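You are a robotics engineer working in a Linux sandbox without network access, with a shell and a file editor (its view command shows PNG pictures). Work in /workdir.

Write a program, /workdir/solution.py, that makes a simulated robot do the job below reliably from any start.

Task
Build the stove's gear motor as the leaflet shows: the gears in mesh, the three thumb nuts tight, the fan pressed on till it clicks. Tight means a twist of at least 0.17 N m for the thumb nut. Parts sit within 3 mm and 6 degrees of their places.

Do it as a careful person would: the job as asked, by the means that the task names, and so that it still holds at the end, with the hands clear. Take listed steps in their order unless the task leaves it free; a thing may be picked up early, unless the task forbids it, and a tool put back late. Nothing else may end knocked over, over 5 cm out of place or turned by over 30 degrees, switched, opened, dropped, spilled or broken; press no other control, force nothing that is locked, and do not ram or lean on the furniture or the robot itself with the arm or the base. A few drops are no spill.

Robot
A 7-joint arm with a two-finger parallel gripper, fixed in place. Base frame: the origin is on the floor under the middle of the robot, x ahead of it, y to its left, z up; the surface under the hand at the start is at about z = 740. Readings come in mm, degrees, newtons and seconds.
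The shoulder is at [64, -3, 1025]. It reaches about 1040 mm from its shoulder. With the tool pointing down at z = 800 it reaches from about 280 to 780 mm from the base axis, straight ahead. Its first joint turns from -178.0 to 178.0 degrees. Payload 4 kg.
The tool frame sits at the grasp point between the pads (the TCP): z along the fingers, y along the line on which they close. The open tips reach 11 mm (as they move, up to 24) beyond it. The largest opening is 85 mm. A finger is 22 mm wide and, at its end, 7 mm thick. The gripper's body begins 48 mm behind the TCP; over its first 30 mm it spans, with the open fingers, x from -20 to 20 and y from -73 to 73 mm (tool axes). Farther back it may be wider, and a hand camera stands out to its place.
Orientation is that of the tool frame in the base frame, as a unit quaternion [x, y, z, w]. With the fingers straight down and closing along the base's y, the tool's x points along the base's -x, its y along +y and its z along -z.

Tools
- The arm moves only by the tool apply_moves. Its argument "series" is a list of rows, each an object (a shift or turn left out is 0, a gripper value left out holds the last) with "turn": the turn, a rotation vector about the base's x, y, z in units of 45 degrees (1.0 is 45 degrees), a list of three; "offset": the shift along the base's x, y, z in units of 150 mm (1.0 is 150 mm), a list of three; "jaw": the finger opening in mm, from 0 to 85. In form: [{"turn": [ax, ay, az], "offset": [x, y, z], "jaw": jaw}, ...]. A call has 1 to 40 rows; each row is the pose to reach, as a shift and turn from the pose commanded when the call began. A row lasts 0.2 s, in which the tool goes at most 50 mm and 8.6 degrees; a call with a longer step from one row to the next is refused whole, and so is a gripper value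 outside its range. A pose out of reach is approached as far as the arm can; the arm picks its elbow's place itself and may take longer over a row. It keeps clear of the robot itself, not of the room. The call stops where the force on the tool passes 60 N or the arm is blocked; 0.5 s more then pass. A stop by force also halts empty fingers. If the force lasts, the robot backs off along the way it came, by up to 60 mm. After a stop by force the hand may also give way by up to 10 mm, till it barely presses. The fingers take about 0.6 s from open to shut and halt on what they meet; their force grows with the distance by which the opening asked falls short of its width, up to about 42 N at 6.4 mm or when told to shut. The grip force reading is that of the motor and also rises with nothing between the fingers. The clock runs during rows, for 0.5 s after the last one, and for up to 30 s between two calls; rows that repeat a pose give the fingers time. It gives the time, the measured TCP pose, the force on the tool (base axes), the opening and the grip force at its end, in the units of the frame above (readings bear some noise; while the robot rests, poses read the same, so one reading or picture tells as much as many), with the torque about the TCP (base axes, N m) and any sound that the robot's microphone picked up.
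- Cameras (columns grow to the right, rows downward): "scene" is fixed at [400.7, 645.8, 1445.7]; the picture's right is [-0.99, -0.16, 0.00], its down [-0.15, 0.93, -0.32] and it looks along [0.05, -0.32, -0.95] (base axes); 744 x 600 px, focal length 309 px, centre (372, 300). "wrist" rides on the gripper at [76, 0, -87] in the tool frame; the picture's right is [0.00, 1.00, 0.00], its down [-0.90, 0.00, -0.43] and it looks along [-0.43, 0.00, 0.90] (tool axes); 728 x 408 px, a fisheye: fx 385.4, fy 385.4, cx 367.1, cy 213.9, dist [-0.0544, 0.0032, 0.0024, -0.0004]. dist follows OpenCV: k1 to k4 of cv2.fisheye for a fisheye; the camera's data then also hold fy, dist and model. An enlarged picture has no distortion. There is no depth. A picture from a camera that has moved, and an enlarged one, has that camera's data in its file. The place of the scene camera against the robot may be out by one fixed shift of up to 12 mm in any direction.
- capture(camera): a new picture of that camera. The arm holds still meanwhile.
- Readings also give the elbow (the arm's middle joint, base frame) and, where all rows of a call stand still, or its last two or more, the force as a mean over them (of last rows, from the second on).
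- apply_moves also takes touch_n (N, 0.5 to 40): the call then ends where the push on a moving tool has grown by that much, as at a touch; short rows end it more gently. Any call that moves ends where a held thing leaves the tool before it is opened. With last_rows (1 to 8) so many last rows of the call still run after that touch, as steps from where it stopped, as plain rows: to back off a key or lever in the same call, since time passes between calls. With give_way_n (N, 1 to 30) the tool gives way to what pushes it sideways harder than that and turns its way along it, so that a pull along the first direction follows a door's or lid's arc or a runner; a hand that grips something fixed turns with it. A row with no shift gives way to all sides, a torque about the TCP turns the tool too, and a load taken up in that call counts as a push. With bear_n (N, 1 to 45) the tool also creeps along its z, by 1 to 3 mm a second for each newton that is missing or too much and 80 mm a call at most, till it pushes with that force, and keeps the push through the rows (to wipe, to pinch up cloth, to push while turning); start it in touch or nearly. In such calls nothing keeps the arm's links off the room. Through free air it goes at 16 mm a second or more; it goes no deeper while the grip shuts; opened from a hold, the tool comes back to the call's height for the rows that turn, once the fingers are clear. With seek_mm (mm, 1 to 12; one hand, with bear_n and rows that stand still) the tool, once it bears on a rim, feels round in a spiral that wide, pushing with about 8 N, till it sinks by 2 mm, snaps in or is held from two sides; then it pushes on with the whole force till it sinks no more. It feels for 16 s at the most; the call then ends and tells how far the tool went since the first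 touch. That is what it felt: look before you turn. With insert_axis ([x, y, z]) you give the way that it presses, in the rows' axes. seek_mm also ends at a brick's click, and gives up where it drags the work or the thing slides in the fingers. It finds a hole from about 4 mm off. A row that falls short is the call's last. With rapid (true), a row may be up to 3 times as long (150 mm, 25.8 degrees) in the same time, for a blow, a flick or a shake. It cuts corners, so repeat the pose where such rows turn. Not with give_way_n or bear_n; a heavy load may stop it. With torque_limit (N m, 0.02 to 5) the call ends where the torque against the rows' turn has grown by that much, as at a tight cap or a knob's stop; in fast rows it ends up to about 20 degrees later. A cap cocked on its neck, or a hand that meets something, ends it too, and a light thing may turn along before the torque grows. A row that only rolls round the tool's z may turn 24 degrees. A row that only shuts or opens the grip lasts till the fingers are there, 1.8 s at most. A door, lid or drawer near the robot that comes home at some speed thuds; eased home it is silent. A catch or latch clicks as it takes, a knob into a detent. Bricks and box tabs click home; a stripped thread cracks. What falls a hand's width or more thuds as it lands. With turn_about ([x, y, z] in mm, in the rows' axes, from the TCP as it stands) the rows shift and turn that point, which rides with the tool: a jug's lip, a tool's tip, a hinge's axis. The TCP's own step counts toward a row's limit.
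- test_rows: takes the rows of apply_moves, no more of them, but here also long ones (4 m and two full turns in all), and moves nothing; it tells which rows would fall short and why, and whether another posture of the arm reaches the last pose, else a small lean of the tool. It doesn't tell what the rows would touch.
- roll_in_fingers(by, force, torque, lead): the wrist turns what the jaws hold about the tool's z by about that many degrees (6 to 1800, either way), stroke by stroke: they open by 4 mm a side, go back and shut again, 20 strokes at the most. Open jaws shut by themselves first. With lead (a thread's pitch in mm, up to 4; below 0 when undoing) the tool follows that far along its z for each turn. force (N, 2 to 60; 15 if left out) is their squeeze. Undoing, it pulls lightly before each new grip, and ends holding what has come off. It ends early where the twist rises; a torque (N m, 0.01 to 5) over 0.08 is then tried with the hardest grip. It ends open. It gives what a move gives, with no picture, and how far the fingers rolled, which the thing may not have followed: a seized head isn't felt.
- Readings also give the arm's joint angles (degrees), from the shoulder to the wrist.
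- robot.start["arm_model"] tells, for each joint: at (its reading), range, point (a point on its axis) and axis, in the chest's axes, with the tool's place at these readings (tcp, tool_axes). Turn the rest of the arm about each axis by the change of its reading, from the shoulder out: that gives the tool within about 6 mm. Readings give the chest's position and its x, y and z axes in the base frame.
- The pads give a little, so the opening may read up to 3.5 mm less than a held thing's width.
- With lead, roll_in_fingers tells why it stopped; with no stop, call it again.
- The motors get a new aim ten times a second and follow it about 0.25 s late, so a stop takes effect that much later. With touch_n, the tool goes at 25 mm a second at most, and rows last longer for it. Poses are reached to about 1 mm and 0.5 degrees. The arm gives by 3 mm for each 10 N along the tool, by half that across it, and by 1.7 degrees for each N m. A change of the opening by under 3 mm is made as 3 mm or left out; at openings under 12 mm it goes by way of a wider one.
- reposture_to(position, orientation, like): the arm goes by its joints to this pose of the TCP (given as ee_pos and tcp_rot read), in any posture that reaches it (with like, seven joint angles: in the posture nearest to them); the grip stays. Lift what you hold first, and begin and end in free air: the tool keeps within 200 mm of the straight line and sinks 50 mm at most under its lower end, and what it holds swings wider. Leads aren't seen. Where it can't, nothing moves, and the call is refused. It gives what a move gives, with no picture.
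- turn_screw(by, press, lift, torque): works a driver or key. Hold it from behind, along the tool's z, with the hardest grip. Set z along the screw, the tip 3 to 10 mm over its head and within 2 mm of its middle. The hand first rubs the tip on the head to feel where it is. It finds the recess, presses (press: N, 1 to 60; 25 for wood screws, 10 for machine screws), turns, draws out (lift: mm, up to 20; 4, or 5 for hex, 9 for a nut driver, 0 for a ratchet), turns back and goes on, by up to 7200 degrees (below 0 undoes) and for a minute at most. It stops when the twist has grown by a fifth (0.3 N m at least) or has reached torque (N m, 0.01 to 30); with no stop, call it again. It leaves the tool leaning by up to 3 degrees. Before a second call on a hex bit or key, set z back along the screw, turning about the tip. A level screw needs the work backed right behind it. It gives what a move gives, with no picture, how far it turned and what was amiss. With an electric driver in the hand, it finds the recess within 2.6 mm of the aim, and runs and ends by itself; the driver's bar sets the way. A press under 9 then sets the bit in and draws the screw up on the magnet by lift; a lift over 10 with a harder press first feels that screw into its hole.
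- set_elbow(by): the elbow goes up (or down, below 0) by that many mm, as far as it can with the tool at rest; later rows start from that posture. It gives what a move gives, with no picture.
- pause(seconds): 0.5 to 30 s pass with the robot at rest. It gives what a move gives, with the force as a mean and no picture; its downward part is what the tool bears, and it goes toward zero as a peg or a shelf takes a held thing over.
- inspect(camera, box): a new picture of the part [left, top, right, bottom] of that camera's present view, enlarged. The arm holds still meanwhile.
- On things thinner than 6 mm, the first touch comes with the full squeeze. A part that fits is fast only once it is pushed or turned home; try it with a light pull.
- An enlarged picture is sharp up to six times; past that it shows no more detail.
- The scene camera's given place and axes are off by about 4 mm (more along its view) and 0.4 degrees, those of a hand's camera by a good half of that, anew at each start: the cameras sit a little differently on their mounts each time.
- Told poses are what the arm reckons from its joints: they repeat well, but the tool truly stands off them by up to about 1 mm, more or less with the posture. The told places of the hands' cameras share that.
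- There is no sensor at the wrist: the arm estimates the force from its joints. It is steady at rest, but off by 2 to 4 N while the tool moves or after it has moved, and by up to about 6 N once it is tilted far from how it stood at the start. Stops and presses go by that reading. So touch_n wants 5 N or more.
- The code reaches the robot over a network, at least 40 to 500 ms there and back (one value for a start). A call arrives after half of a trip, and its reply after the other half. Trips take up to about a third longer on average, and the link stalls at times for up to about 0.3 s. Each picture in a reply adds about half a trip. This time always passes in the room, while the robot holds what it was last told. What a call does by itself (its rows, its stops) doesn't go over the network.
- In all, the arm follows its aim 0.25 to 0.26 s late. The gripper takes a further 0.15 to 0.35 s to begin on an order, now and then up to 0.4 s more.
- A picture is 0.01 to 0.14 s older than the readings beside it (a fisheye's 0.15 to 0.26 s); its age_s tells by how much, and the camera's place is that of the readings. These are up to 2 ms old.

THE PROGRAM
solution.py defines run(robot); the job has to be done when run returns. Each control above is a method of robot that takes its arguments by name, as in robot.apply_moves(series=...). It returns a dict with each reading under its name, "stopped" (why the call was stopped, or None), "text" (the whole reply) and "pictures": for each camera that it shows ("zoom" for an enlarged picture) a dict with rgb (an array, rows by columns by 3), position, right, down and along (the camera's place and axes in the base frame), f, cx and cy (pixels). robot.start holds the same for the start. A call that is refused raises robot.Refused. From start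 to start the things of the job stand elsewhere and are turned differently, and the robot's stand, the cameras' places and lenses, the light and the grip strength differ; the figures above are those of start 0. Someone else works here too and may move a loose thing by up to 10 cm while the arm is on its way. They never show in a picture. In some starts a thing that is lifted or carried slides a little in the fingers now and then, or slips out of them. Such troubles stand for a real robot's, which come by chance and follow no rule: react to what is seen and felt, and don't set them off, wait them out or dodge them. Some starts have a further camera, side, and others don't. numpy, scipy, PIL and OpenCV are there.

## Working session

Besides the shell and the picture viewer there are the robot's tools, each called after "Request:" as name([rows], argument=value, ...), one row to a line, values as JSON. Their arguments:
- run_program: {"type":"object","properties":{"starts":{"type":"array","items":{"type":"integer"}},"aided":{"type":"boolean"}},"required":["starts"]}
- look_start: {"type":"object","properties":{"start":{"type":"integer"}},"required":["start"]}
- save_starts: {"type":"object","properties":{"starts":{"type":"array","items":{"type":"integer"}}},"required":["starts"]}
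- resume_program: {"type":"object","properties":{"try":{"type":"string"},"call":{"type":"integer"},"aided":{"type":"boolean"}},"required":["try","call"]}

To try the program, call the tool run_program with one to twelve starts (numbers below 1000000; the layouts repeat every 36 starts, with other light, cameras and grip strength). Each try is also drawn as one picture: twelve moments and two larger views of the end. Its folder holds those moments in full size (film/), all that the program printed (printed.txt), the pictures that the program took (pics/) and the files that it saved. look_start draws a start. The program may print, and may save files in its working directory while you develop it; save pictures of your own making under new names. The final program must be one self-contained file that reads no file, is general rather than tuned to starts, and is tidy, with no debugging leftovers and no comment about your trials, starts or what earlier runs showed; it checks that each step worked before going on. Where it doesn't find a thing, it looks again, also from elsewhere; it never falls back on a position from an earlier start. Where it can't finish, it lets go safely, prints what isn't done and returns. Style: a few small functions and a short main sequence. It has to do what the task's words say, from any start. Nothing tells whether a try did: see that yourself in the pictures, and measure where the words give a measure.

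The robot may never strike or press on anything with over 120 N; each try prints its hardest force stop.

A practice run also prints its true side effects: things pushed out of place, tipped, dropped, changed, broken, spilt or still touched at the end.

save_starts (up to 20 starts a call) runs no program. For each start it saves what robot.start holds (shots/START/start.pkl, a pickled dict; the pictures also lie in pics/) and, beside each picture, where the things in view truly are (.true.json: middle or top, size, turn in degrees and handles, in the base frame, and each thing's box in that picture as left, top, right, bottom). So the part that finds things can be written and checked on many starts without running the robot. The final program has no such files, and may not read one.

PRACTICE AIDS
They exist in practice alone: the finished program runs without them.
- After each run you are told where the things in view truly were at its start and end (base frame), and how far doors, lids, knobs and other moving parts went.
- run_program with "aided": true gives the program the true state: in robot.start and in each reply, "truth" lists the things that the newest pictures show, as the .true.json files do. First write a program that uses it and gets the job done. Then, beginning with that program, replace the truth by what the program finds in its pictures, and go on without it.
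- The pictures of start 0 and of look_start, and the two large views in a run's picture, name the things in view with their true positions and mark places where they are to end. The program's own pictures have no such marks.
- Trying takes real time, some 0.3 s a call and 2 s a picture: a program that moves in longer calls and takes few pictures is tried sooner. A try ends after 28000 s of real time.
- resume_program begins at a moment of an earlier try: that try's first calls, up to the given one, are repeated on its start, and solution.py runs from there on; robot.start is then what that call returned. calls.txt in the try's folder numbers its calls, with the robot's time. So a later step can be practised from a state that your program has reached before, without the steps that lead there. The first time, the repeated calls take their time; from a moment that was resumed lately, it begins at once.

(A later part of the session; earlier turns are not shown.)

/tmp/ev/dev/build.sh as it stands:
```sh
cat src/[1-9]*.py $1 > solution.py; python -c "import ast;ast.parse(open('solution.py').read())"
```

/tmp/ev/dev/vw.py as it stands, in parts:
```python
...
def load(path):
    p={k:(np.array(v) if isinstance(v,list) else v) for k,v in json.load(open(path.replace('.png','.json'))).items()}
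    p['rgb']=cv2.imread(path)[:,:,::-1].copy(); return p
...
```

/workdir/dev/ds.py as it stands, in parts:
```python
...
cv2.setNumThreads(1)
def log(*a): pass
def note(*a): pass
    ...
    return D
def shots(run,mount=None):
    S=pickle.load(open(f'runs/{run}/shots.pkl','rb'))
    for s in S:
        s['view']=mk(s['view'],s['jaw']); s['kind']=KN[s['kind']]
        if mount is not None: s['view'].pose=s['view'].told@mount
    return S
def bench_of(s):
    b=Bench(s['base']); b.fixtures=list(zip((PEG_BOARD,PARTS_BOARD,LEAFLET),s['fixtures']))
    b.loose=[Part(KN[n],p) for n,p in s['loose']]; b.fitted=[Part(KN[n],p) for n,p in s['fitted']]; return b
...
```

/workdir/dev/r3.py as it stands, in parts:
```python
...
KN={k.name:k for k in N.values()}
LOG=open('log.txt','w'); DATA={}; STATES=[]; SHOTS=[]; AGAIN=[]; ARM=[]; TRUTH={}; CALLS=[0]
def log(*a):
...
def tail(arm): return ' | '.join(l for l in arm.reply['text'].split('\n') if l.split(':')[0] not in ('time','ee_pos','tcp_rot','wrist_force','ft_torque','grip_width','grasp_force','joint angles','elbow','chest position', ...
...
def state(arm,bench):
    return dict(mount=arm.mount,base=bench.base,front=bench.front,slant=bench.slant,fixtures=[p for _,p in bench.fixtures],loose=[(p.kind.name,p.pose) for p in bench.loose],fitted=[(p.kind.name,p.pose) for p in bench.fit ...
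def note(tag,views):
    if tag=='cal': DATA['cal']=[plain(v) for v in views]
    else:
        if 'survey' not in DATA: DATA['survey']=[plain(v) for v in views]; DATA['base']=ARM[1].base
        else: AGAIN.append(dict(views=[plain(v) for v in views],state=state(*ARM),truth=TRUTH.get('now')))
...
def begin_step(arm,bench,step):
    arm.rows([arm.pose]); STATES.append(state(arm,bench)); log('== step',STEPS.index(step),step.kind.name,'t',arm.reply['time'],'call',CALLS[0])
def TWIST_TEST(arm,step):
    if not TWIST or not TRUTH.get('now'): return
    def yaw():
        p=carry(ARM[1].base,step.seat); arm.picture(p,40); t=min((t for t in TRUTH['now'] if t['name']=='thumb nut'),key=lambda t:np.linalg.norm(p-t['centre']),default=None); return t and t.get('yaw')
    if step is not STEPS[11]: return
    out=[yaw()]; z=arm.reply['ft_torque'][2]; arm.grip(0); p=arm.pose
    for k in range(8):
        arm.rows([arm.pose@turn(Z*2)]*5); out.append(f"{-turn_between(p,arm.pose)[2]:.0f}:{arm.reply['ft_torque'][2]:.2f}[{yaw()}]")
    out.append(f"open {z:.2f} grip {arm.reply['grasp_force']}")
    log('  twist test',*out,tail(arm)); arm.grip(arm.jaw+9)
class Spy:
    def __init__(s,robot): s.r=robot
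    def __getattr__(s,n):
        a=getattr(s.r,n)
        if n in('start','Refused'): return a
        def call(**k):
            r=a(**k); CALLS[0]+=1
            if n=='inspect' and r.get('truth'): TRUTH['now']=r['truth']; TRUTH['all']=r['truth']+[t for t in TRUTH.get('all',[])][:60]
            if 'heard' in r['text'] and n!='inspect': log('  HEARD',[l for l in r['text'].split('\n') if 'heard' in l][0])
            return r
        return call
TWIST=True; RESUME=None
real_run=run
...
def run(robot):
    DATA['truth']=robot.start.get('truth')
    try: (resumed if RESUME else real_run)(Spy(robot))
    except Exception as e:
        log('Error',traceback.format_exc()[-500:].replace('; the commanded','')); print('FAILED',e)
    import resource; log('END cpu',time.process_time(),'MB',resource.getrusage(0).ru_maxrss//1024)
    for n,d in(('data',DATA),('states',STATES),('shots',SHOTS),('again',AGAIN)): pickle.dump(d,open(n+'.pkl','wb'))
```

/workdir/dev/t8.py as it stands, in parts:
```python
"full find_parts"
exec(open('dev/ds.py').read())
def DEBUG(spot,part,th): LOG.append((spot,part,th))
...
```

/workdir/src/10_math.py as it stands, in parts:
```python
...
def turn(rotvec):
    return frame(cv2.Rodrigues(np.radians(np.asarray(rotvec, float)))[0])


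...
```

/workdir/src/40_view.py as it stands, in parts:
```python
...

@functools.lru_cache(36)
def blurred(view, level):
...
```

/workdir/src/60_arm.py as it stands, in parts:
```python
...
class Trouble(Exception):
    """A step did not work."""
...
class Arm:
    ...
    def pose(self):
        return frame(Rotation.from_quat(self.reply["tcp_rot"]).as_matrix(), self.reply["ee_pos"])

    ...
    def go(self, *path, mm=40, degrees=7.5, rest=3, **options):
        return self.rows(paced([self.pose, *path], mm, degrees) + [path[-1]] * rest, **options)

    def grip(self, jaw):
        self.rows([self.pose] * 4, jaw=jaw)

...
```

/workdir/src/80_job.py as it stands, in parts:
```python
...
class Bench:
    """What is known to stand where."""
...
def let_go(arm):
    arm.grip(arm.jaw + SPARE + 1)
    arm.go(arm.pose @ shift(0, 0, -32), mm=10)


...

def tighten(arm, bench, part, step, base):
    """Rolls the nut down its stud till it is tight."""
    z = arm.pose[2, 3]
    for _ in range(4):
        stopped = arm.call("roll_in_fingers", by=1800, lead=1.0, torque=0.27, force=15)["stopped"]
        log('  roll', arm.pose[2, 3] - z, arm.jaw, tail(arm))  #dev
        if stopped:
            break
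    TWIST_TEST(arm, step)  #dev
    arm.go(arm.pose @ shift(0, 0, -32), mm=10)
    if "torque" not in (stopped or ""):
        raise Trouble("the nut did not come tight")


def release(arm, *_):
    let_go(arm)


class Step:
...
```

```bash
cd /workdir; python - <<'E'
s=open('src/40_view.py').read()
s=s.replace('@functools.lru_cache(36)','@functools.lru_cache(20)')
open('src/40_view.py','w').write(s)
s=open('dev/r3.py').read()
s=s.replace("SHOTS=[]; AGAIN=[]; ","")
s=s.replace("def log(*a):","""class Pile:
    def __init__(s,n): s.f=open(n+'.pile','wb')
    def append(s,x): pickle.dump(x,s.f); s.f.flush()
SHOTS,AGAIN=Pile('shots'),Pile('again')
def log(*a):""",1)
s=s.replace("DATA['base']=ARM[1].base","DATA['base']=ARM[1].base; pickle.dump(DATA,open('data.pkl','wb')); DATA.update(cal=None,survey=None)")
s=s.replace("    for n,d in(('data',DATA),('states',STATES),('shots',SHOTS),('again',AGAIN)): pickle.dump(d,open(n+'.pkl','wb'))\n","")
s=s.replace("STATES.append(state(arm,bench));","STATES.append(state(arm,bench)); pickle.dump(STATES,open('states.pkl','wb'));")
a=s.index("def TWIST_TEST"); b=s.index("class Spy")
s=s[:a]+s[b:]
s=s.replace("TWIST=True; ","")
open('dev/r3.py','w').write(s)
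s=open('dev/ds.py').read()
s=s.replace("""def shots(run,mount=None):
    S=pickle.load(open(f'runs/{run}/shots.pkl','rb'))""","""def pile(run,n):
    if os.path.exists(f'runs/{run}/{n}.pkl'): return pickle.load(open(f'runs/{run}/{n}.pkl','rb'))
    f=open(f'runs/{run}/{n}.pile','rb'); out=[]
    while f.peek(1): out.append(pickle.load(f))
    return out
def shots(run,mount=None):
    S=pile(run,'shots')""").replace("b=Bench(s['base']); b.fixtures","b=Bench(s['base']); b.front=s.get('front',234); b.fixtures")
open('dev/ds.py','w').write(s)
s=open('src/80_job.py').read()
a=s.index('def tighten('); b=s.index('def release(')
s=s[:a]+'''def tighten(arm, bench, part, step, base):
    """Rolls the nut down its stud till the twist is well over what is asked, then gives it a last firm turn."""
    z = arm.pose[2, 3]  #dev
    for _ in range(5):
        stopped = arm.call("roll_in_fingers", by=1800, lead=1.0, torque=0.27, force=15)["stopped"]
        log('  roll', arm.pose[2, 3] - z, arm.jaw, tail(arm))  #dev
        if stopped:
            break
    if "rose to the torque" not in (stopped or ""):
        raise Trouble("the nut did not come tight")
    arm.grip(0)
    t0 = arm.reply['ft_torque'][2]  #dev
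    arm.go(arm.pose @ turn(Z * 9), degrees=3)
    log('  last turn', t0, arm.reply['ft_torque'][2], arm.reply['grasp_force'])  #dev
    let_go(arm)


'''+s[b:]
open('src/80_job.py','w').write(s)
E
sh dev/build.sh dev/r3.py; rm -rf runs/0[01][0-9]_*/pics/*zoom* 2>/dev/null; df -h /workdir | tail -1
```

```text
/dev/vda        252G  3.6G   78G   5% /
```

Request:
run_program(starts=[46,57,67,64,49,62,56,68], aided=true)

```text
start 46: the program ran to its end; ended at 2373 s after 833 calls; force stops 0; side effects: none; picture: runs/021_start46/film.png
truly, at the start (base frame, mm): flanged bush middle [146.0, 494.0, 747.0], turned 102.0 degrees; output gear middle [387.0, 281.0, 781.0], turned -65.0 degrees; brass gear middle [470.0, 495.0, 770.0], turned 62.0 degrees; nylon gear middle [483.0, 209.0, 753.0], turned -4.0 degrees; spacer sleeve middle [178.0, 438.0, 765.0], turned 63.0 degrees; spacer sleeve middle [409.0, 176.0, 765.0], turned 126.0 degrees; spacer sleeve middle [326.0, 493.0, 777.0], turned 45.0 degrees; motor rotor middle [233.0, 337.0, 780.0], turned 118.0 degrees; top plate middle [857.0, 161.0, 775.0], turned -54.0 degrees; motor coil middle [617.0, 116.0, 758.0], turned -104.0 degrees; bearing bridge middle [834.0, -122.0, 750.0], turned -90.0 degrees; thumb nut middle [640.0, -63.0, 747.0], turned 161.0 degrees; thumb nut middle [826.0, 48.0, 759.0], turned -177.0 degrees; thumb nut middle [708.0, 131.0, 759.0], turned -131.0 degrees; cooling fan middle [921.0, -24.0, 757.0], turned -174.0 degrees; peg board middle [362.0, 473.0, 761.0], turned -39.0 degrees
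truly, at the end (base frame, mm): output gear middle [542.0, 321.0, 807.0], turned -75.0 degrees; brass gear middle [567.0, 296.0, 796.0], turned 12.0 degrees; nylon gear middle [593.0, 270.0, 801.0], turned 28.0 degrees; spacer sleeve middle [585.0, 215.0, 789.0], turned 2.0 degrees; spacer sleeve middle [510.0, 352.0, 789.0], turned 96.0 degrees; spacer sleeve middle [647.0, 278.0, 789.0], turned 15.0 degrees; motor rotor middle [617.0, 247.0, 835.0], turned 103.0 degrees; top plate middle [568.0, 295.0, 826.0], turned -45.0 degrees; motor coil middle [627.0, 236.0, 839.0], turned -44.0 degrees; bearing bridge middle [617.0, 247.0, 842.0], turned 135.0 degrees; thumb nut middle [585.0, 215.0, 865.0], turned -150.0 degrees; thumb nut middle [647.0, 278.0, 865.0], turned -136.0 degrees; thumb nut middle [510.0, 352.0, 830.0], turned -111.0 degrees; cooling fan middle [617.0, 247.0, 876.0], turned -44.0 degrees; parts board middle [817.0, 94.0, 752.0], turned -54.0 degrees; gear motor leaflet middle [674.0, 556.0, 873.0], turned -44.0 degrees
The gear motor is built.

start 57: the program ran to its end; ended at 1714 s after 551 calls; force stops 0; side effects: none; picture: runs/021_start57/film.png
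truly, at the start (base frame, mm): flanged bush middle [341.0, 182.0, 747.0], turned 104.0 degrees; output gear middle [607.0, 25.0, 778.0], turned 82.0 degrees; brass gear middle [468.0, 371.0, 758.0], turned -100.0 degrees; nylon gear middle [647.0, -71.0, 753.0], turned 1.0 degrees; spacer sleeve middle [387.0, -4.0, 765.0], turned -16.0 degrees; spacer sleeve middle [575.0, 360.0, 765.0], turned -55.0 degrees; spacer sleeve middle [630.0, 125.0, 765.0], turned 61.0 degrees; motor rotor middle [291.0, 123.0, 780.0], turned 72.0 degrees; top plate middle [546.0, -373.0, 775.0], turned -90.0 degrees; motor coil middle [415.0, -430.0, 766.0], turned 140.0 degrees; bearing bridge middle [622.0, -171.0, 759.0], turned -38.0 degrees; thumb nut middle [345.0, -234.0, 747.0], turned 68.0 degrees; thumb nut middle [354.0, -325.0, 759.0], turned 176.0 degrees; thumb nut middle [500.0, -222.0, 750.0], turned -33.0 degrees; cooling fan middle [400.0, -593.0, 750.0], turned -140.0 degrees; parts board middle [474.0, -404.0, 752.0], turned -90.0 degrees
truly, at the end (base frame, mm): output gear middle [510.0, -56.0, 807.0], turned 79.0 degrees; brass gear middle [510.0, -92.0, 796.0], turned 155.0 degrees; nylon gear middle [510.0, -128.0, 801.0], turned -12.0 degrees; spacer sleeve middle [510.0, -12.0, 789.0], turned -61.0 degrees; spacer sleeve middle [466.0, -162.0, 789.0], turned -100.0 degrees; motor rotor middle [510.0, -162.0, 835.0], turned 38.0 degrees; top plate middle [510.0, -94.0, 826.0], turned -90.0 degrees; motor coil middle [510.0, -177.0, 839.0], turned -90.0 degrees; bearing bridge middle [510.0, -162.0, 842.0], turned -90.0 degrees; thumb nut middle [554.0, -162.0, 865.0], turned 88.0 degrees; thumb nut middle [466.0, -162.0, 865.0], turned -140.0 degrees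; thumb nut middle [510.0, -12.0, 830.0], turned 33.0 degrees; cooling fan middle [510.0, -162.0, 876.0], turned -90.0 degrees; parts board middle [474.0, -404.0, 752.0], turned -90.0 degrees; gear motor leaflet middle [833.0, 19.0, 873.0], turned -84.0 degrees; peg board middle [488.0, 176.0, 761.0], turned -93.0 degrees
The gear motor is built.

start 67: the program ran to its end; ended at 1591 s after 517 calls; force stops 0; side effects: none; picture: runs/021_start67/film.png
truly, at the start (base frame, mm): flanged bush middle [617.0, 245.0, 759.0], turned -164.0 degrees; output gear middle [634.0, 347.0, 792.0], turned -78.0 degrees; brass gear middle [314.0, -31.0, 758.0], turned 156.0 degrees; nylon gear middle [627.0, 13.0, 753.0], turned -5.0 degrees; spacer sleeve middle [334.0, 64.0, 765.0], turned 83.0 degrees; spacer sleeve middle [430.0, 257.0, 777.0], turned 132.0 degrees; spacer sleeve middle [353.0, 138.0, 765.0], turned 155.0 degrees; motor rotor middle [316.0, -149.0, 780.0], turned -63.0 degrees; top plate middle [597.0, -340.0, 775.0], turned -88.0 degrees; motor coil middle [456.0, -177.0, 763.0], turned -168.0 degrees; bearing bridge middle [478.0, -521.0, 766.0], turned -13.0 degrees; thumb nut middle [308.0, -417.0, 747.0], turned -167.0 degrees; thumb nut middle [553.0, -469.0, 759.0], turned -33.0 degrees; thumb nut middle [296.0, -494.0, 747.0], turned 112.0 degrees; cooling fan middle [307.0, -334.0, 750.0], turned -112.0 degrees
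truly, at the end (base frame, mm): output gear middle [511.0, -6.0, 807.0], turned -111.0 degrees; brass gear middle [510.0, -42.0, 796.0], turned 121.0 degrees; nylon gear middle [510.0, -78.0, 801.0], turned 0.0 degrees; spacer sleeve middle [510.0, 38.0, 789.0], turned 113.0 degrees; spacer sleeve middle [466.0, -112.0, 789.0], turned 86.0 degrees; motor rotor middle [511.0, -112.0, 835.0], turned -32.0 degrees; top plate middle [510.0, -43.0, 826.0], turned -90.0 degrees; motor coil middle [511.0, -126.0, 839.0], turned -89.0 degrees; bearing bridge middle [510.0, -112.0, 842.0], turned 90.0 degrees; thumb nut middle [510.0, 38.0, 830.0], turned -101.0 degrees; thumb nut middle [554.0, -112.0, 865.0], turned 13.0 degrees; thumb nut middle [466.0, -112.0, 865.0], turned 168.0 degrees; cooling fan middle [511.0, -112.0, 876.0], turned -74.0 degrees; parts board middle [526.0, -373.0, 752.0], turned -88.0 degrees; gear motor leaflet middle [849.0, -36.0, 873.0], turned -91.0 degrees; peg board middle [527.0, 256.0, 761.0], turned -92.0 degrees
the bush is not where it was; looking again
a part slipped from the fingers; looking again
The gear motor is built.

start 64: the program ran to its end; ended at 1645 s after 555 calls; force stops 0; side effects: none; picture: runs/021_start64/film.png
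truly, at the start (base frame, mm): flanged bush middle [544.0, 482.0, 759.0], turned 141.0 degrees; output gear middle [415.0, 575.0, 781.0], turned -94.0 degrees; brass gear middle [680.0, 551.0, 758.0], turned -121.0 degrees; nylon gear middle [352.0, 315.0, 753.0], turned 68.0 degrees; spacer sleeve middle [385.0, 475.0, 765.0], turned 90.0 degrees; spacer sleeve middle [513.0, 553.0, 777.0], turned -130.0 degrees; spacer sleeve middle [420.0, 656.0, 765.0], turned -55.0 degrees; motor rotor middle [701.0, 221.0, 780.0], turned -65.0 degrees; top plate middle [620.0, -41.0, 775.0], turned -85.0 degrees; motor coil middle [649.0, 140.0, 764.0], turned 25.0 degrees; bearing bridge middle [378.0, -64.0, 750.0], turned 2.0 degrees; thumb nut middle [371.0, 65.0, 747.0], turned 37.0 degrees; thumb nut middle [498.0, -98.0, 759.0], turned 127.0 degrees; thumb nut middle [401.0, -269.0, 747.0], turned 163.0 degrees; cooling fan middle [441.0, -163.0, 762.0], turned 110.0 degrees
truly, at the end (base frame, mm): output gear middle [560.0, 244.0, 807.0], turned -115.0 degrees; brass gear middle [560.0, 208.0, 796.0], turned -110.0 degrees; nylon gear middle [560.0, 172.0, 801.0], turned 34.0 degrees; spacer sleeve middle [560.0, 288.0, 789.0], turned 75.0 degrees; spacer sleeve middle [604.0, 139.0, 789.0], turned -159.0 degrees; spacer sleeve middle [516.0, 139.0, 789.0], turned -100.0 degrees; motor rotor middle [560.0, 138.0, 835.0], turned -80.0 degrees; top plate middle [560.0, 207.0, 826.0], turned -90.0 degrees; motor coil middle [559.0, 123.0, 839.0], turned -91.0 degrees; bearing bridge middle [561.0, 138.0, 842.0], turned -90.0 degrees; thumb nut middle [560.0, 288.0, 830.0], turned 56.0 degrees; thumb nut middle [604.0, 138.0, 865.0], turned 140.0 degrees; thumb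 nut middle [516.0, 138.0, 865.0], turned -134.0 degrees; cooling fan middle [560.0, 138.0, 876.0], turned 151.0 degrees; parts board middle [551.0, -78.0, 752.0], turned -85.0 degrees; gear motor leaflet middle [853.0, 96.0, 873.0], turned -90.0 degrees
The gear motor is built.

start 49: the program ran to its end; ended at 1733 s after 677 calls; force stops 0; side effects: none; picture: runs/021_start49/film.png
truly, at the start (base frame, mm): flanged bush middle [327.0, 393.0, 759.0], turned -77.0 degrees; output gear middle [500.0, 347.0, 781.0], turned 67.0 degrees; brass gear middle [430.0, 271.0, 759.0], turned 131.0 degrees; nylon gear middle [457.0, 61.0, 753.0], turned 169.0 degrees; spacer sleeve middle [262.0, 311.0, 765.0], turned -88.0 degrees; spacer sleeve middle [551.0, 425.0, 748.0], turned -51.0 degrees; spacer sleeve middle [462.0, 446.0, 777.0], turned -120.0 degrees; motor rotor middle [363.0, 197.0, 780.0], turned 69.0 degrees; top plate middle [826.0, -10.0, 775.0], turned -54.0 degrees; motor coil middle [714.0, 261.0, 754.0], turned -138.0 degrees; bearing bridge middle [596.0, 21.0, 759.0], turned -172.0 degrees; thumb nut middle [899.0, 100.0, 747.0], turned 68.0 degrees; thumb nut middle [646.0, -149.0, 747.0], turned -20.0 degrees; thumb nut middle [845.0, -219.0, 752.0], turned -82.0 degrees; cooling fan middle [898.0, -148.0, 762.0], turned -115.0 degrees
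truly, at the end (base frame, mm): output gear middle [578.0, 215.0, 806.0], turned 60.0 degrees; brass gear middle [603.0, 189.0, 796.0], turned 87.0 degrees; nylon gear middle [628.0, 164.0, 801.0], turned -173.0 degrees; spacer sleeve middle [683.0, 171.0, 789.0], turned -133.0 degrees; spacer sleeve middle [621.0, 109.0, 789.0], turned 91.0 degrees; spacer sleeve middle [546.0, 246.0, 789.0], turned -165.0 degrees; top plate middle [603.0, 189.0, 826.0], turned -45.0 degrees; motor coil middle [662.0, 130.0, 839.0], turned -45.0 degrees; bearing bridge middle [652.0, 141.0, 842.0], turned -45.0 degrees; thumb nut middle [546.0, 246.0, 830.0], turned 50.0 degrees; thumb nut middle [683.0, 171.0, 865.0], turned -60.0 degrees; thumb nut middle [877.0, -228.0, 753.0], turned 169.0 degrees; cooling fan middle [898.0, -148.0, 762.0], turned -115.0 degrees; parts board middle [786.0, -78.0, 752.0], turned -54.0 degrees
a part slipped from the fingers; looking again
a part slipped from the fingers; looking again
there is no way to take the nut; looking again
there is no way to take the nut; looking again
there is no way to take the nut; looking again
there is no way to take the nut; looking again
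there is no way to take the nut; looking again
there is no way to take the nut; looking again
there is no way to take the nut; looking again
there is no way to take the nut; looking again
there is no way to take the nut; looking again
Stopped: the nut could not be put in. Not done: nut, fan.

start 62: the program ran to its end; ended at 1739 s after 586 calls; force stops 0; side effects: none; picture: runs/021_start62/film.png
truly, at the start (base frame, mm): flanged bush middle [274.0, 227.0, 747.0], turned 26.0 degrees; output gear middle [552.0, 427.0, 781.0], turned 64.0 degrees; brass gear middle [203.0, 518.0, 758.0], turned 29.0 degrees; nylon gear middle [515.0, 103.0, 753.0], turned 76.0 degrees; spacer sleeve middle [360.0, 122.0, 765.0], turned -40.0 degrees; spacer sleeve middle [322.0, 419.0, 777.0], turned -148.0 degrees; spacer sleeve middle [425.0, 219.0, 765.0], turned -16.0 degrees; motor rotor middle [229.0, 330.0, 780.0], turned 150.0 degrees; top plate middle [800.0, 53.0, 775.0], turned -44.0 degrees; motor coil middle [611.0, 263.0, 773.0], turned 32.0 degrees; bearing bridge middle [755.0, 245.0, 759.0], turned 30.0 degrees; thumb nut middle [721.0, -185.0, 752.0], turned -38.0 degrees; thumb nut middle [588.0, 50.0, 747.0], turned -59.0 degrees; thumb nut middle [865.0, -180.0, 747.0], turned -93.0 degrees; cooling fan middle [513.0, 0.0, 750.0], turned 47.0 degrees; parts board middle [772.0, -20.0, 752.0], turned -44.0 degrees
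truly, at the end (base frame, mm): output gear middle [542.0, 251.0, 807.0], turned 45.0 degrees; brass gear middle [567.0, 225.0, 796.0], turned -50.0 degrees; nylon gear middle [593.0, 199.0, 801.0], turned 90.0 degrees; spacer sleeve middle [647.0, 207.0, 789.0], turned -40.0 degrees; spacer sleeve middle [585.0, 145.0, 789.0], turned 167.0 degrees; spacer sleeve middle [510.0, 282.0, 789.0], turned -46.0 degrees; motor rotor middle [617.0, 176.0, 835.0], turned 146.0 degrees; top plate middle [568.0, 224.0, 826.0], turned -45.0 degrees; motor coil middle [628.0, 165.0, 839.0], turned -45.0 degrees; bearing bridge middle [617.0, 175.0, 842.0], turned 135.0 degrees; thumb nut middle [585.0, 145.0, 865.0], turned -118.0 degrees; thumb nut middle [510.0, 282.0, 830.0], turned -19.0 degrees; thumb nut middle [647.0, 207.0, 865.0], turned 38.0 degrees; cooling fan middle [617.0, 175.0, 876.0], turned 60.0 degrees; parts board middle [772.0, -20.0, 752.0], turned -44.0 degrees; gear motor leaflet middle [800.0, 448.0, 873.0], turned -50.0 degrees
The gear motor is built.

start 56: the program ran to its end; ended at 2074 s after 929 calls; force stops 0; side effects: none; picture: runs/021_start56/film.png
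truly, at the start (base frame, mm): flanged bush middle [361.0, 505.0, 747.0], turned 126.0 degrees; output gear middle [213.0, 571.0, 792.0], turned 70.0 degrees; brass gear middle [204.0, 707.0, 759.0], turned 95.0 degrees; nylon gear middle [128.0, 366.0, 753.0], turned 41.0 degrees; spacer sleeve middle [326.0, 581.0, 748.0], turned 134.0 degrees; spacer sleeve middle [281.0, 469.0, 777.0], turned 161.0 degrees; spacer sleeve middle [286.0, 309.0, 765.0], turned -99.0 degrees; motor rotor middle [237.0, 332.0, 780.0], turned 54.0 degrees; top plate middle [651.0, 208.0, 775.0], turned -45.0 degrees; motor coil middle [484.0, 119.0, 769.0], turned -68.0 degrees; bearing bridge middle [554.0, 335.0, 759.0], turned -13.0 degrees; thumb nut middle [400.0, 192.0, 747.0], turned -129.0 degrees; thumb nut middle [544.0, 0.0, 751.0], turned 45.0 degrees; thumb nut middle [658.0, 63.0, 759.0], turned -79.0 degrees; cooling fan middle [709.0, -53.0, 750.0], turned 79.0 degrees
truly, at the end (base frame, mm): output gear middle [400.0, 392.0, 806.0], turned 42.0 degrees; brass gear middle [426.0, 367.0, 796.0], turned 116.0 degrees; nylon gear middle [451.0, 340.0, 801.0], turned 5.0 degrees; spacer sleeve middle [443.0, 286.0, 789.0], turned -175.0 degrees; spacer sleeve middle [368.0, 423.0, 789.0], turned -169.0 degrees; spacer sleeve middle [506.0, 348.0, 789.0], turned -117.0 degrees; motor rotor middle [475.0, 317.0, 835.0], turned 104.0 degrees; top plate middle [425.0, 366.0, 826.0], turned -45.0 degrees; motor coil middle [491.0, 313.0, 847.0], turned -18.0 degrees; bearing bridge middle [475.0, 317.0, 849.0], turned -45.0 degrees; thumb nut middle [369.0, 423.0, 830.0], turned -97.0 degrees; thumb nut middle [544.0, 0.0, 751.0], turned 45.0 degrees; thumb nut middle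 [506.0, 348.0, 869.0], turned -121.0 degrees; cooling fan middle [709.0, -53.0, 750.0], turned 79.0 degrees; parts board middle [622.0, 135.0, 752.0], turned -45.0 degrees; gear motor leaflet middle [751.0, 494.0, 873.0], turned -45.0 degrees
the bridge is not where it was; looking again
the nut does not show in its seat; looking again
the nut does not show in its seat; looking again
the nut does not show in its seat; looking again
the nut does not show in its seat; looking again
the nut does not show in its seat; looking again
the nut does not show in its seat; looking again
the nut does not show in its seat; looking again
the nut does not show in its seat; looking again
the nut does not show in its seat; looking again
the nut does not show in its seat; looking again
Stopped: the nut could not be put in. Not done: nut, nut, fan.

start 68: the program ran to its end; ended at 1764 s after 533 calls; force stops 0; side effects: none; picture: runs/021_start68/film.png
truly, at the start (base frame, mm): flanged bush middle [529.0, -121.0, 752.0], turned 48.0 degrees; output gear middle [598.0, -442.0, 781.0], turned -108.0 degrees; brass gear middle [724.0, -261.0, 759.0], turned 62.0 degrees; nylon gear middle [634.0, -360.0, 754.0], turned -31.0 degrees; spacer sleeve middle [500.0, -353.0, 777.0], turned 97.0 degrees; spacer sleeve middle [524.0, -391.0, 777.0], turned 106.0 degrees; spacer sleeve middle [731.0, -168.0, 765.0], turned -60.0 degrees; motor rotor middle [553.0, -246.0, 792.0], turned 75.0 degrees; top plate middle [264.0, -708.0, 775.0], turned -139.0 degrees; motor coil middle [130.0, -803.0, 765.0], turned -117.0 degrees; bearing bridge middle [211.0, -591.0, 771.0], turned -125.0 degrees; thumb nut middle [2.0, -749.0, 747.0], turned -152.0 degrees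; thumb nut middle [62.0, -515.0, 747.0], turned -44.0 degrees; thumb nut middle [-62.0, -694.0, 747.0], turned 117.0 degrees; cooling fan middle [197.0, -452.0, 750.0], turned -120.0 degrees
truly, at the end (base frame, mm): output gear middle [427.0, -436.0, 806.0], turned -109.0 degrees; brass gear middle [401.0, -461.0, 796.0], turned 111.0 degrees; nylon gear middle [376.0, -487.0, 801.0], turned -32.0 degrees; spacer sleeve middle [458.0, -404.0, 789.0], turned 51.0 degrees; spacer sleeve middle [321.0, -479.0, 789.0], turned -105.0 degrees; motor rotor middle [353.0, -511.0, 835.0], turned 60.0 degrees; top plate middle [402.0, -462.0, 826.0], turned -135.0 degrees; motor coil middle [342.0, -521.0, 839.0], turned -135.0 degrees; bearing bridge middle [353.0, -510.0, 842.0], turned -135.0 degrees; thumb nut middle [383.0, -541.0, 865.0], turned -117.0 degrees; thumb nut middle [458.0, -404.0, 830.0], turned 6.0 degrees; thumb nut middle [321.0, -479.0, 865.0], turned 178.0 degrees; cooling fan middle [353.0, -511.0, 876.0], turned -105.0 degrees; parts board middle [193.0, -675.0, 752.0], turned -139.0 degrees; gear motor leaflet middle [646.0, -677.0, 873.0], turned -132.0 degrees; peg board middle [564.0, -253.0, 761.0], turned -134.0 degrees
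The gear motor is built.
```

```bash
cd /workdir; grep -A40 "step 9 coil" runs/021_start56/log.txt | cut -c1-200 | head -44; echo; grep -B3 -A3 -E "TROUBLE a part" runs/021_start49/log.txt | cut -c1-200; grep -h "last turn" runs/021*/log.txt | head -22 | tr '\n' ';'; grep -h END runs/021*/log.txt
```

```text
== step 9 coil t 772.90 call 377
pick coil grip (22.0 0.00 9.0) 0.00 share (0.88 0.87 0.80 0.88) moved 1.36 tilt 5.09 z 760.34
 sight share 0.83 0.83 slid (0.02 0.18 -0.04) (0.16 -0.17 -0.06) host (0.55 0.15 -0.00)
  above off (-0.98 -0.18 48.7) F -2.90 jaw 58.00 
  lowered off (1.1 0.47 4.8) F -2.40 jaw 58.00 
  sought off (0.86 -1.9 -1.0) F 4.60 jaw 58.00 the tool went since the first touch: [-1.4, -2.0, -1.6]
 seated? 0.40 2.48
 seated share 0.87 off 0.97 [err 1 -1 0 t0]
== step 10 bridge t 860.10 call 413
pick bridge grip (0.00 44.0 7.0) -60.00 share (0.14 0.82 0.89 0.86) moved 0.43 tilt 84.04 z 768.70
TROUBLE the bridge is not where it was jaw 25.60 at (639.6 144.7 828.0) t 873.50
 found bridge 0.86 at (606.5 157.8 761.5) tilt 87.83 [err 1 -0 -0 t88]
pick bridge grip (0.00 44.0 7.0) -60.00 share (0.88 0.84 0.86 0.87) moved 0.65 tilt 88.05 z 760.77
 set down (624.1 162.3 775.5) tilt 0.23 off -3.19 None
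 found bridge 0.90 at (618.6 168.2 771.2) tilt 0.00 [err 1 0 0 t0]
pick bridge grip (0.00 0.00 30.5) 0.00 share (0.89 0.91 0.91 0.87) moved 0.25 tilt 0.00 z 752.00
 sight share 0.85 0.86 slid (-0.23 -0.10 -0.05) (0.02 0.06 0.07) host (-0.89 0.72 0.00)
  above off (-0.39 0.09 45.0) F 1.10 jaw 20.00 
  lowered off (0.04 -0.34 0.23) F 7.70 jaw 20.00 
 seated share 0.87 off -0.39 [err 1 -1 -0 t0]
== step 11 nut t 1009.70 call 480
pick nut grip (0.00 0.00 9.7) 0.00 share (0.75 0.72 0.74) moved 0.80 tilt 0.00 z 740.00
 sight share 0.77 0.78 slid (-0.15 0.17 -0.01) (-0.00 -0.01 -0.00) host (-0.45 -0.37 -0.00)
  above off (-0.33 -0.42 10.5) F 1.80 jaw 24.80 
  lowered off (-0.19 0.13 6.3) F 2.60 jaw 24.40 
  roll -1.90 37.20 fingers rolled: 930.0 | strokes: 6
  roll -4.00 37.20 fingers rolled: 890.0 | strokes: 6
  roll -4.90 36.40 fingers rolled: 321.0 | strokes: 4 | stopped: the twist at the wrist rose to the torque asked for
  last turn 0.07 0.35 41.30
 seated share 0.76 off -0.37 [err 0 -0 -0 t0]
== step 12 nut t 1228.00 call 507
pick nut grip (0.00 0.00 9.7) 0.00 share (0.83 0.69 0.72 0.77) moved 1.46 tilt 0.00 z 752.00
 sight share 0.76 0.72 slid (1.2 0.23 0.00) (0.01 -0.01 -0.00) host (0.18 0.14 0.00)
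  above off (0.28 -0.02 10.7) F 0.50 jaw 24.80 
  lowered off (0.21 0.33 6.2) F 2.20 jaw 24.80 
  roll -1.60 37.20 fingers rolled: 580.0 | strokes: 7 | stopped: the twist at the wrist rose to the torque asked for
  last turn -0.11 -0.04 41.50
 seated? 0.81 4.19
 seated share 0.81 off 4.93 [err 0 -0 -0 t0]
TROUBLE the nut does not show in its seat jaw 85.20 at (521.5 296.8 977.8) t 1364.90
 on seat? 0.81 5.22

 found bridge 0.82 at (559.7 26.3 759.2) tilt 0.00 [err -0 0 0 t0]
== step 0 bush t 284.70 call 139
pick bush grip (0.00 0.00 11.0) 0.00 share (0.74 0.74 0.68 0.69) moved 0.13 tilt 0.00 z 752.00
TROUBLE a part slipped from the fingers jaw 0.00 at (326.9 392.8 816.0) t 301.90
 found bush 0.80 at (326.8 392.3 759.2) tilt 0.00 [err -0 0 0 t0]
pick bush grip (0.00 0.00 11.0) 0.00 share (0.74 0.85 0.81 0.72) moved 0.02 tilt 0.00 z 752.00
 sight share 0.66 0.71 slid (1.5 -0.05 0.02) (0.01 0.04 -0.00) host (-0.19 0.14 0.00)
--
 seated share 0.76 off 0.55 [err 0 0 0 t0]
== step 13 nut t 1454.60 call 524
pick nut grip (0.00 0.00 9.7) -75.00 share (0.79 0.72 0.69 0.59) moved 0.41 tilt 62.19 z 748.53
TROUBLE a part slipped from the fingers jaw 0.00 at (844.6 -225.1 819.1) t 1477.00
 found nut 0.67 at (877.1 -228.2 752.5) tilt 89.33 [err 0 -0 -0 t90]
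TROUBLE there is no way to take the nut jaw 85.10 at (783.5 -254.4 908.6) t 1502.30
 found nut 0.67 at (877.0 -228.3 752.4) tilt 89.53 [err -0 -0 -1 t90]
  last turn -0.02 0.37 37.80;  last turn -0.11 0.30 37.80;  last turn -0.15 0.10 37.60;  last turn 0.04 0.43 40.70;  last turn 0.13 0.20 40.90;  last turn 0.07 0.35 41.30;  last turn -0.11 -0.04 41.50;  last turn 0.18 0.21 41.70;  last turn 0.00 0.06 42.10;  last turn 0.10 0.11 41.60;  last turn -0.02 0.14 41.40;  last turn -0.05 0.08 41.50;  last turn 0.04 0.04 41.60;  last turn 0.02 0.11 42.20;  last turn -0.05 0.19 41.60;  last turn 0.08 0.06 42.00;  last turn 0.02 0.04 48.50;  last turn 0.13 0.05 48.40;  last turn 0.04 0.18 48.90;  last turn 0.09 0.29 43.10;  last turn 0.02 0.43 43.80;  last turn 0.19 0.23 43.20;END cpu 282.33 MB 456
END cpu 263.08 MB 429
END cpu 187.89 MB 470
END cpu 187.94 MB 399
END cpu 183.71 MB 426
END cpu 236.84 MB 372
END cpu 143.00 MB 393
END cpu 136.99 MB 412
```

```bash
cd /workdir; wc -l src/*.py; ls runs | tail -20
```

```text
   85 src/10_math.py
   89 src/20_shape.py
  153 src/30_models.py
  212 src/40_view.py
  188 src/50_spot.py
  171 src/60_arm.py
  103 src/70_plan.py
  508 src/80_job.py
 1509 total
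020_start45
020_start46
020_start48
020_start49
020_start51
020_start55
020_start57
020_start63
020_start64
020_start65
020_start67
020_start71
021_start46
021_start49
021_start56
021_start57
021_start62
021_start64
021_start67
021_start68
```

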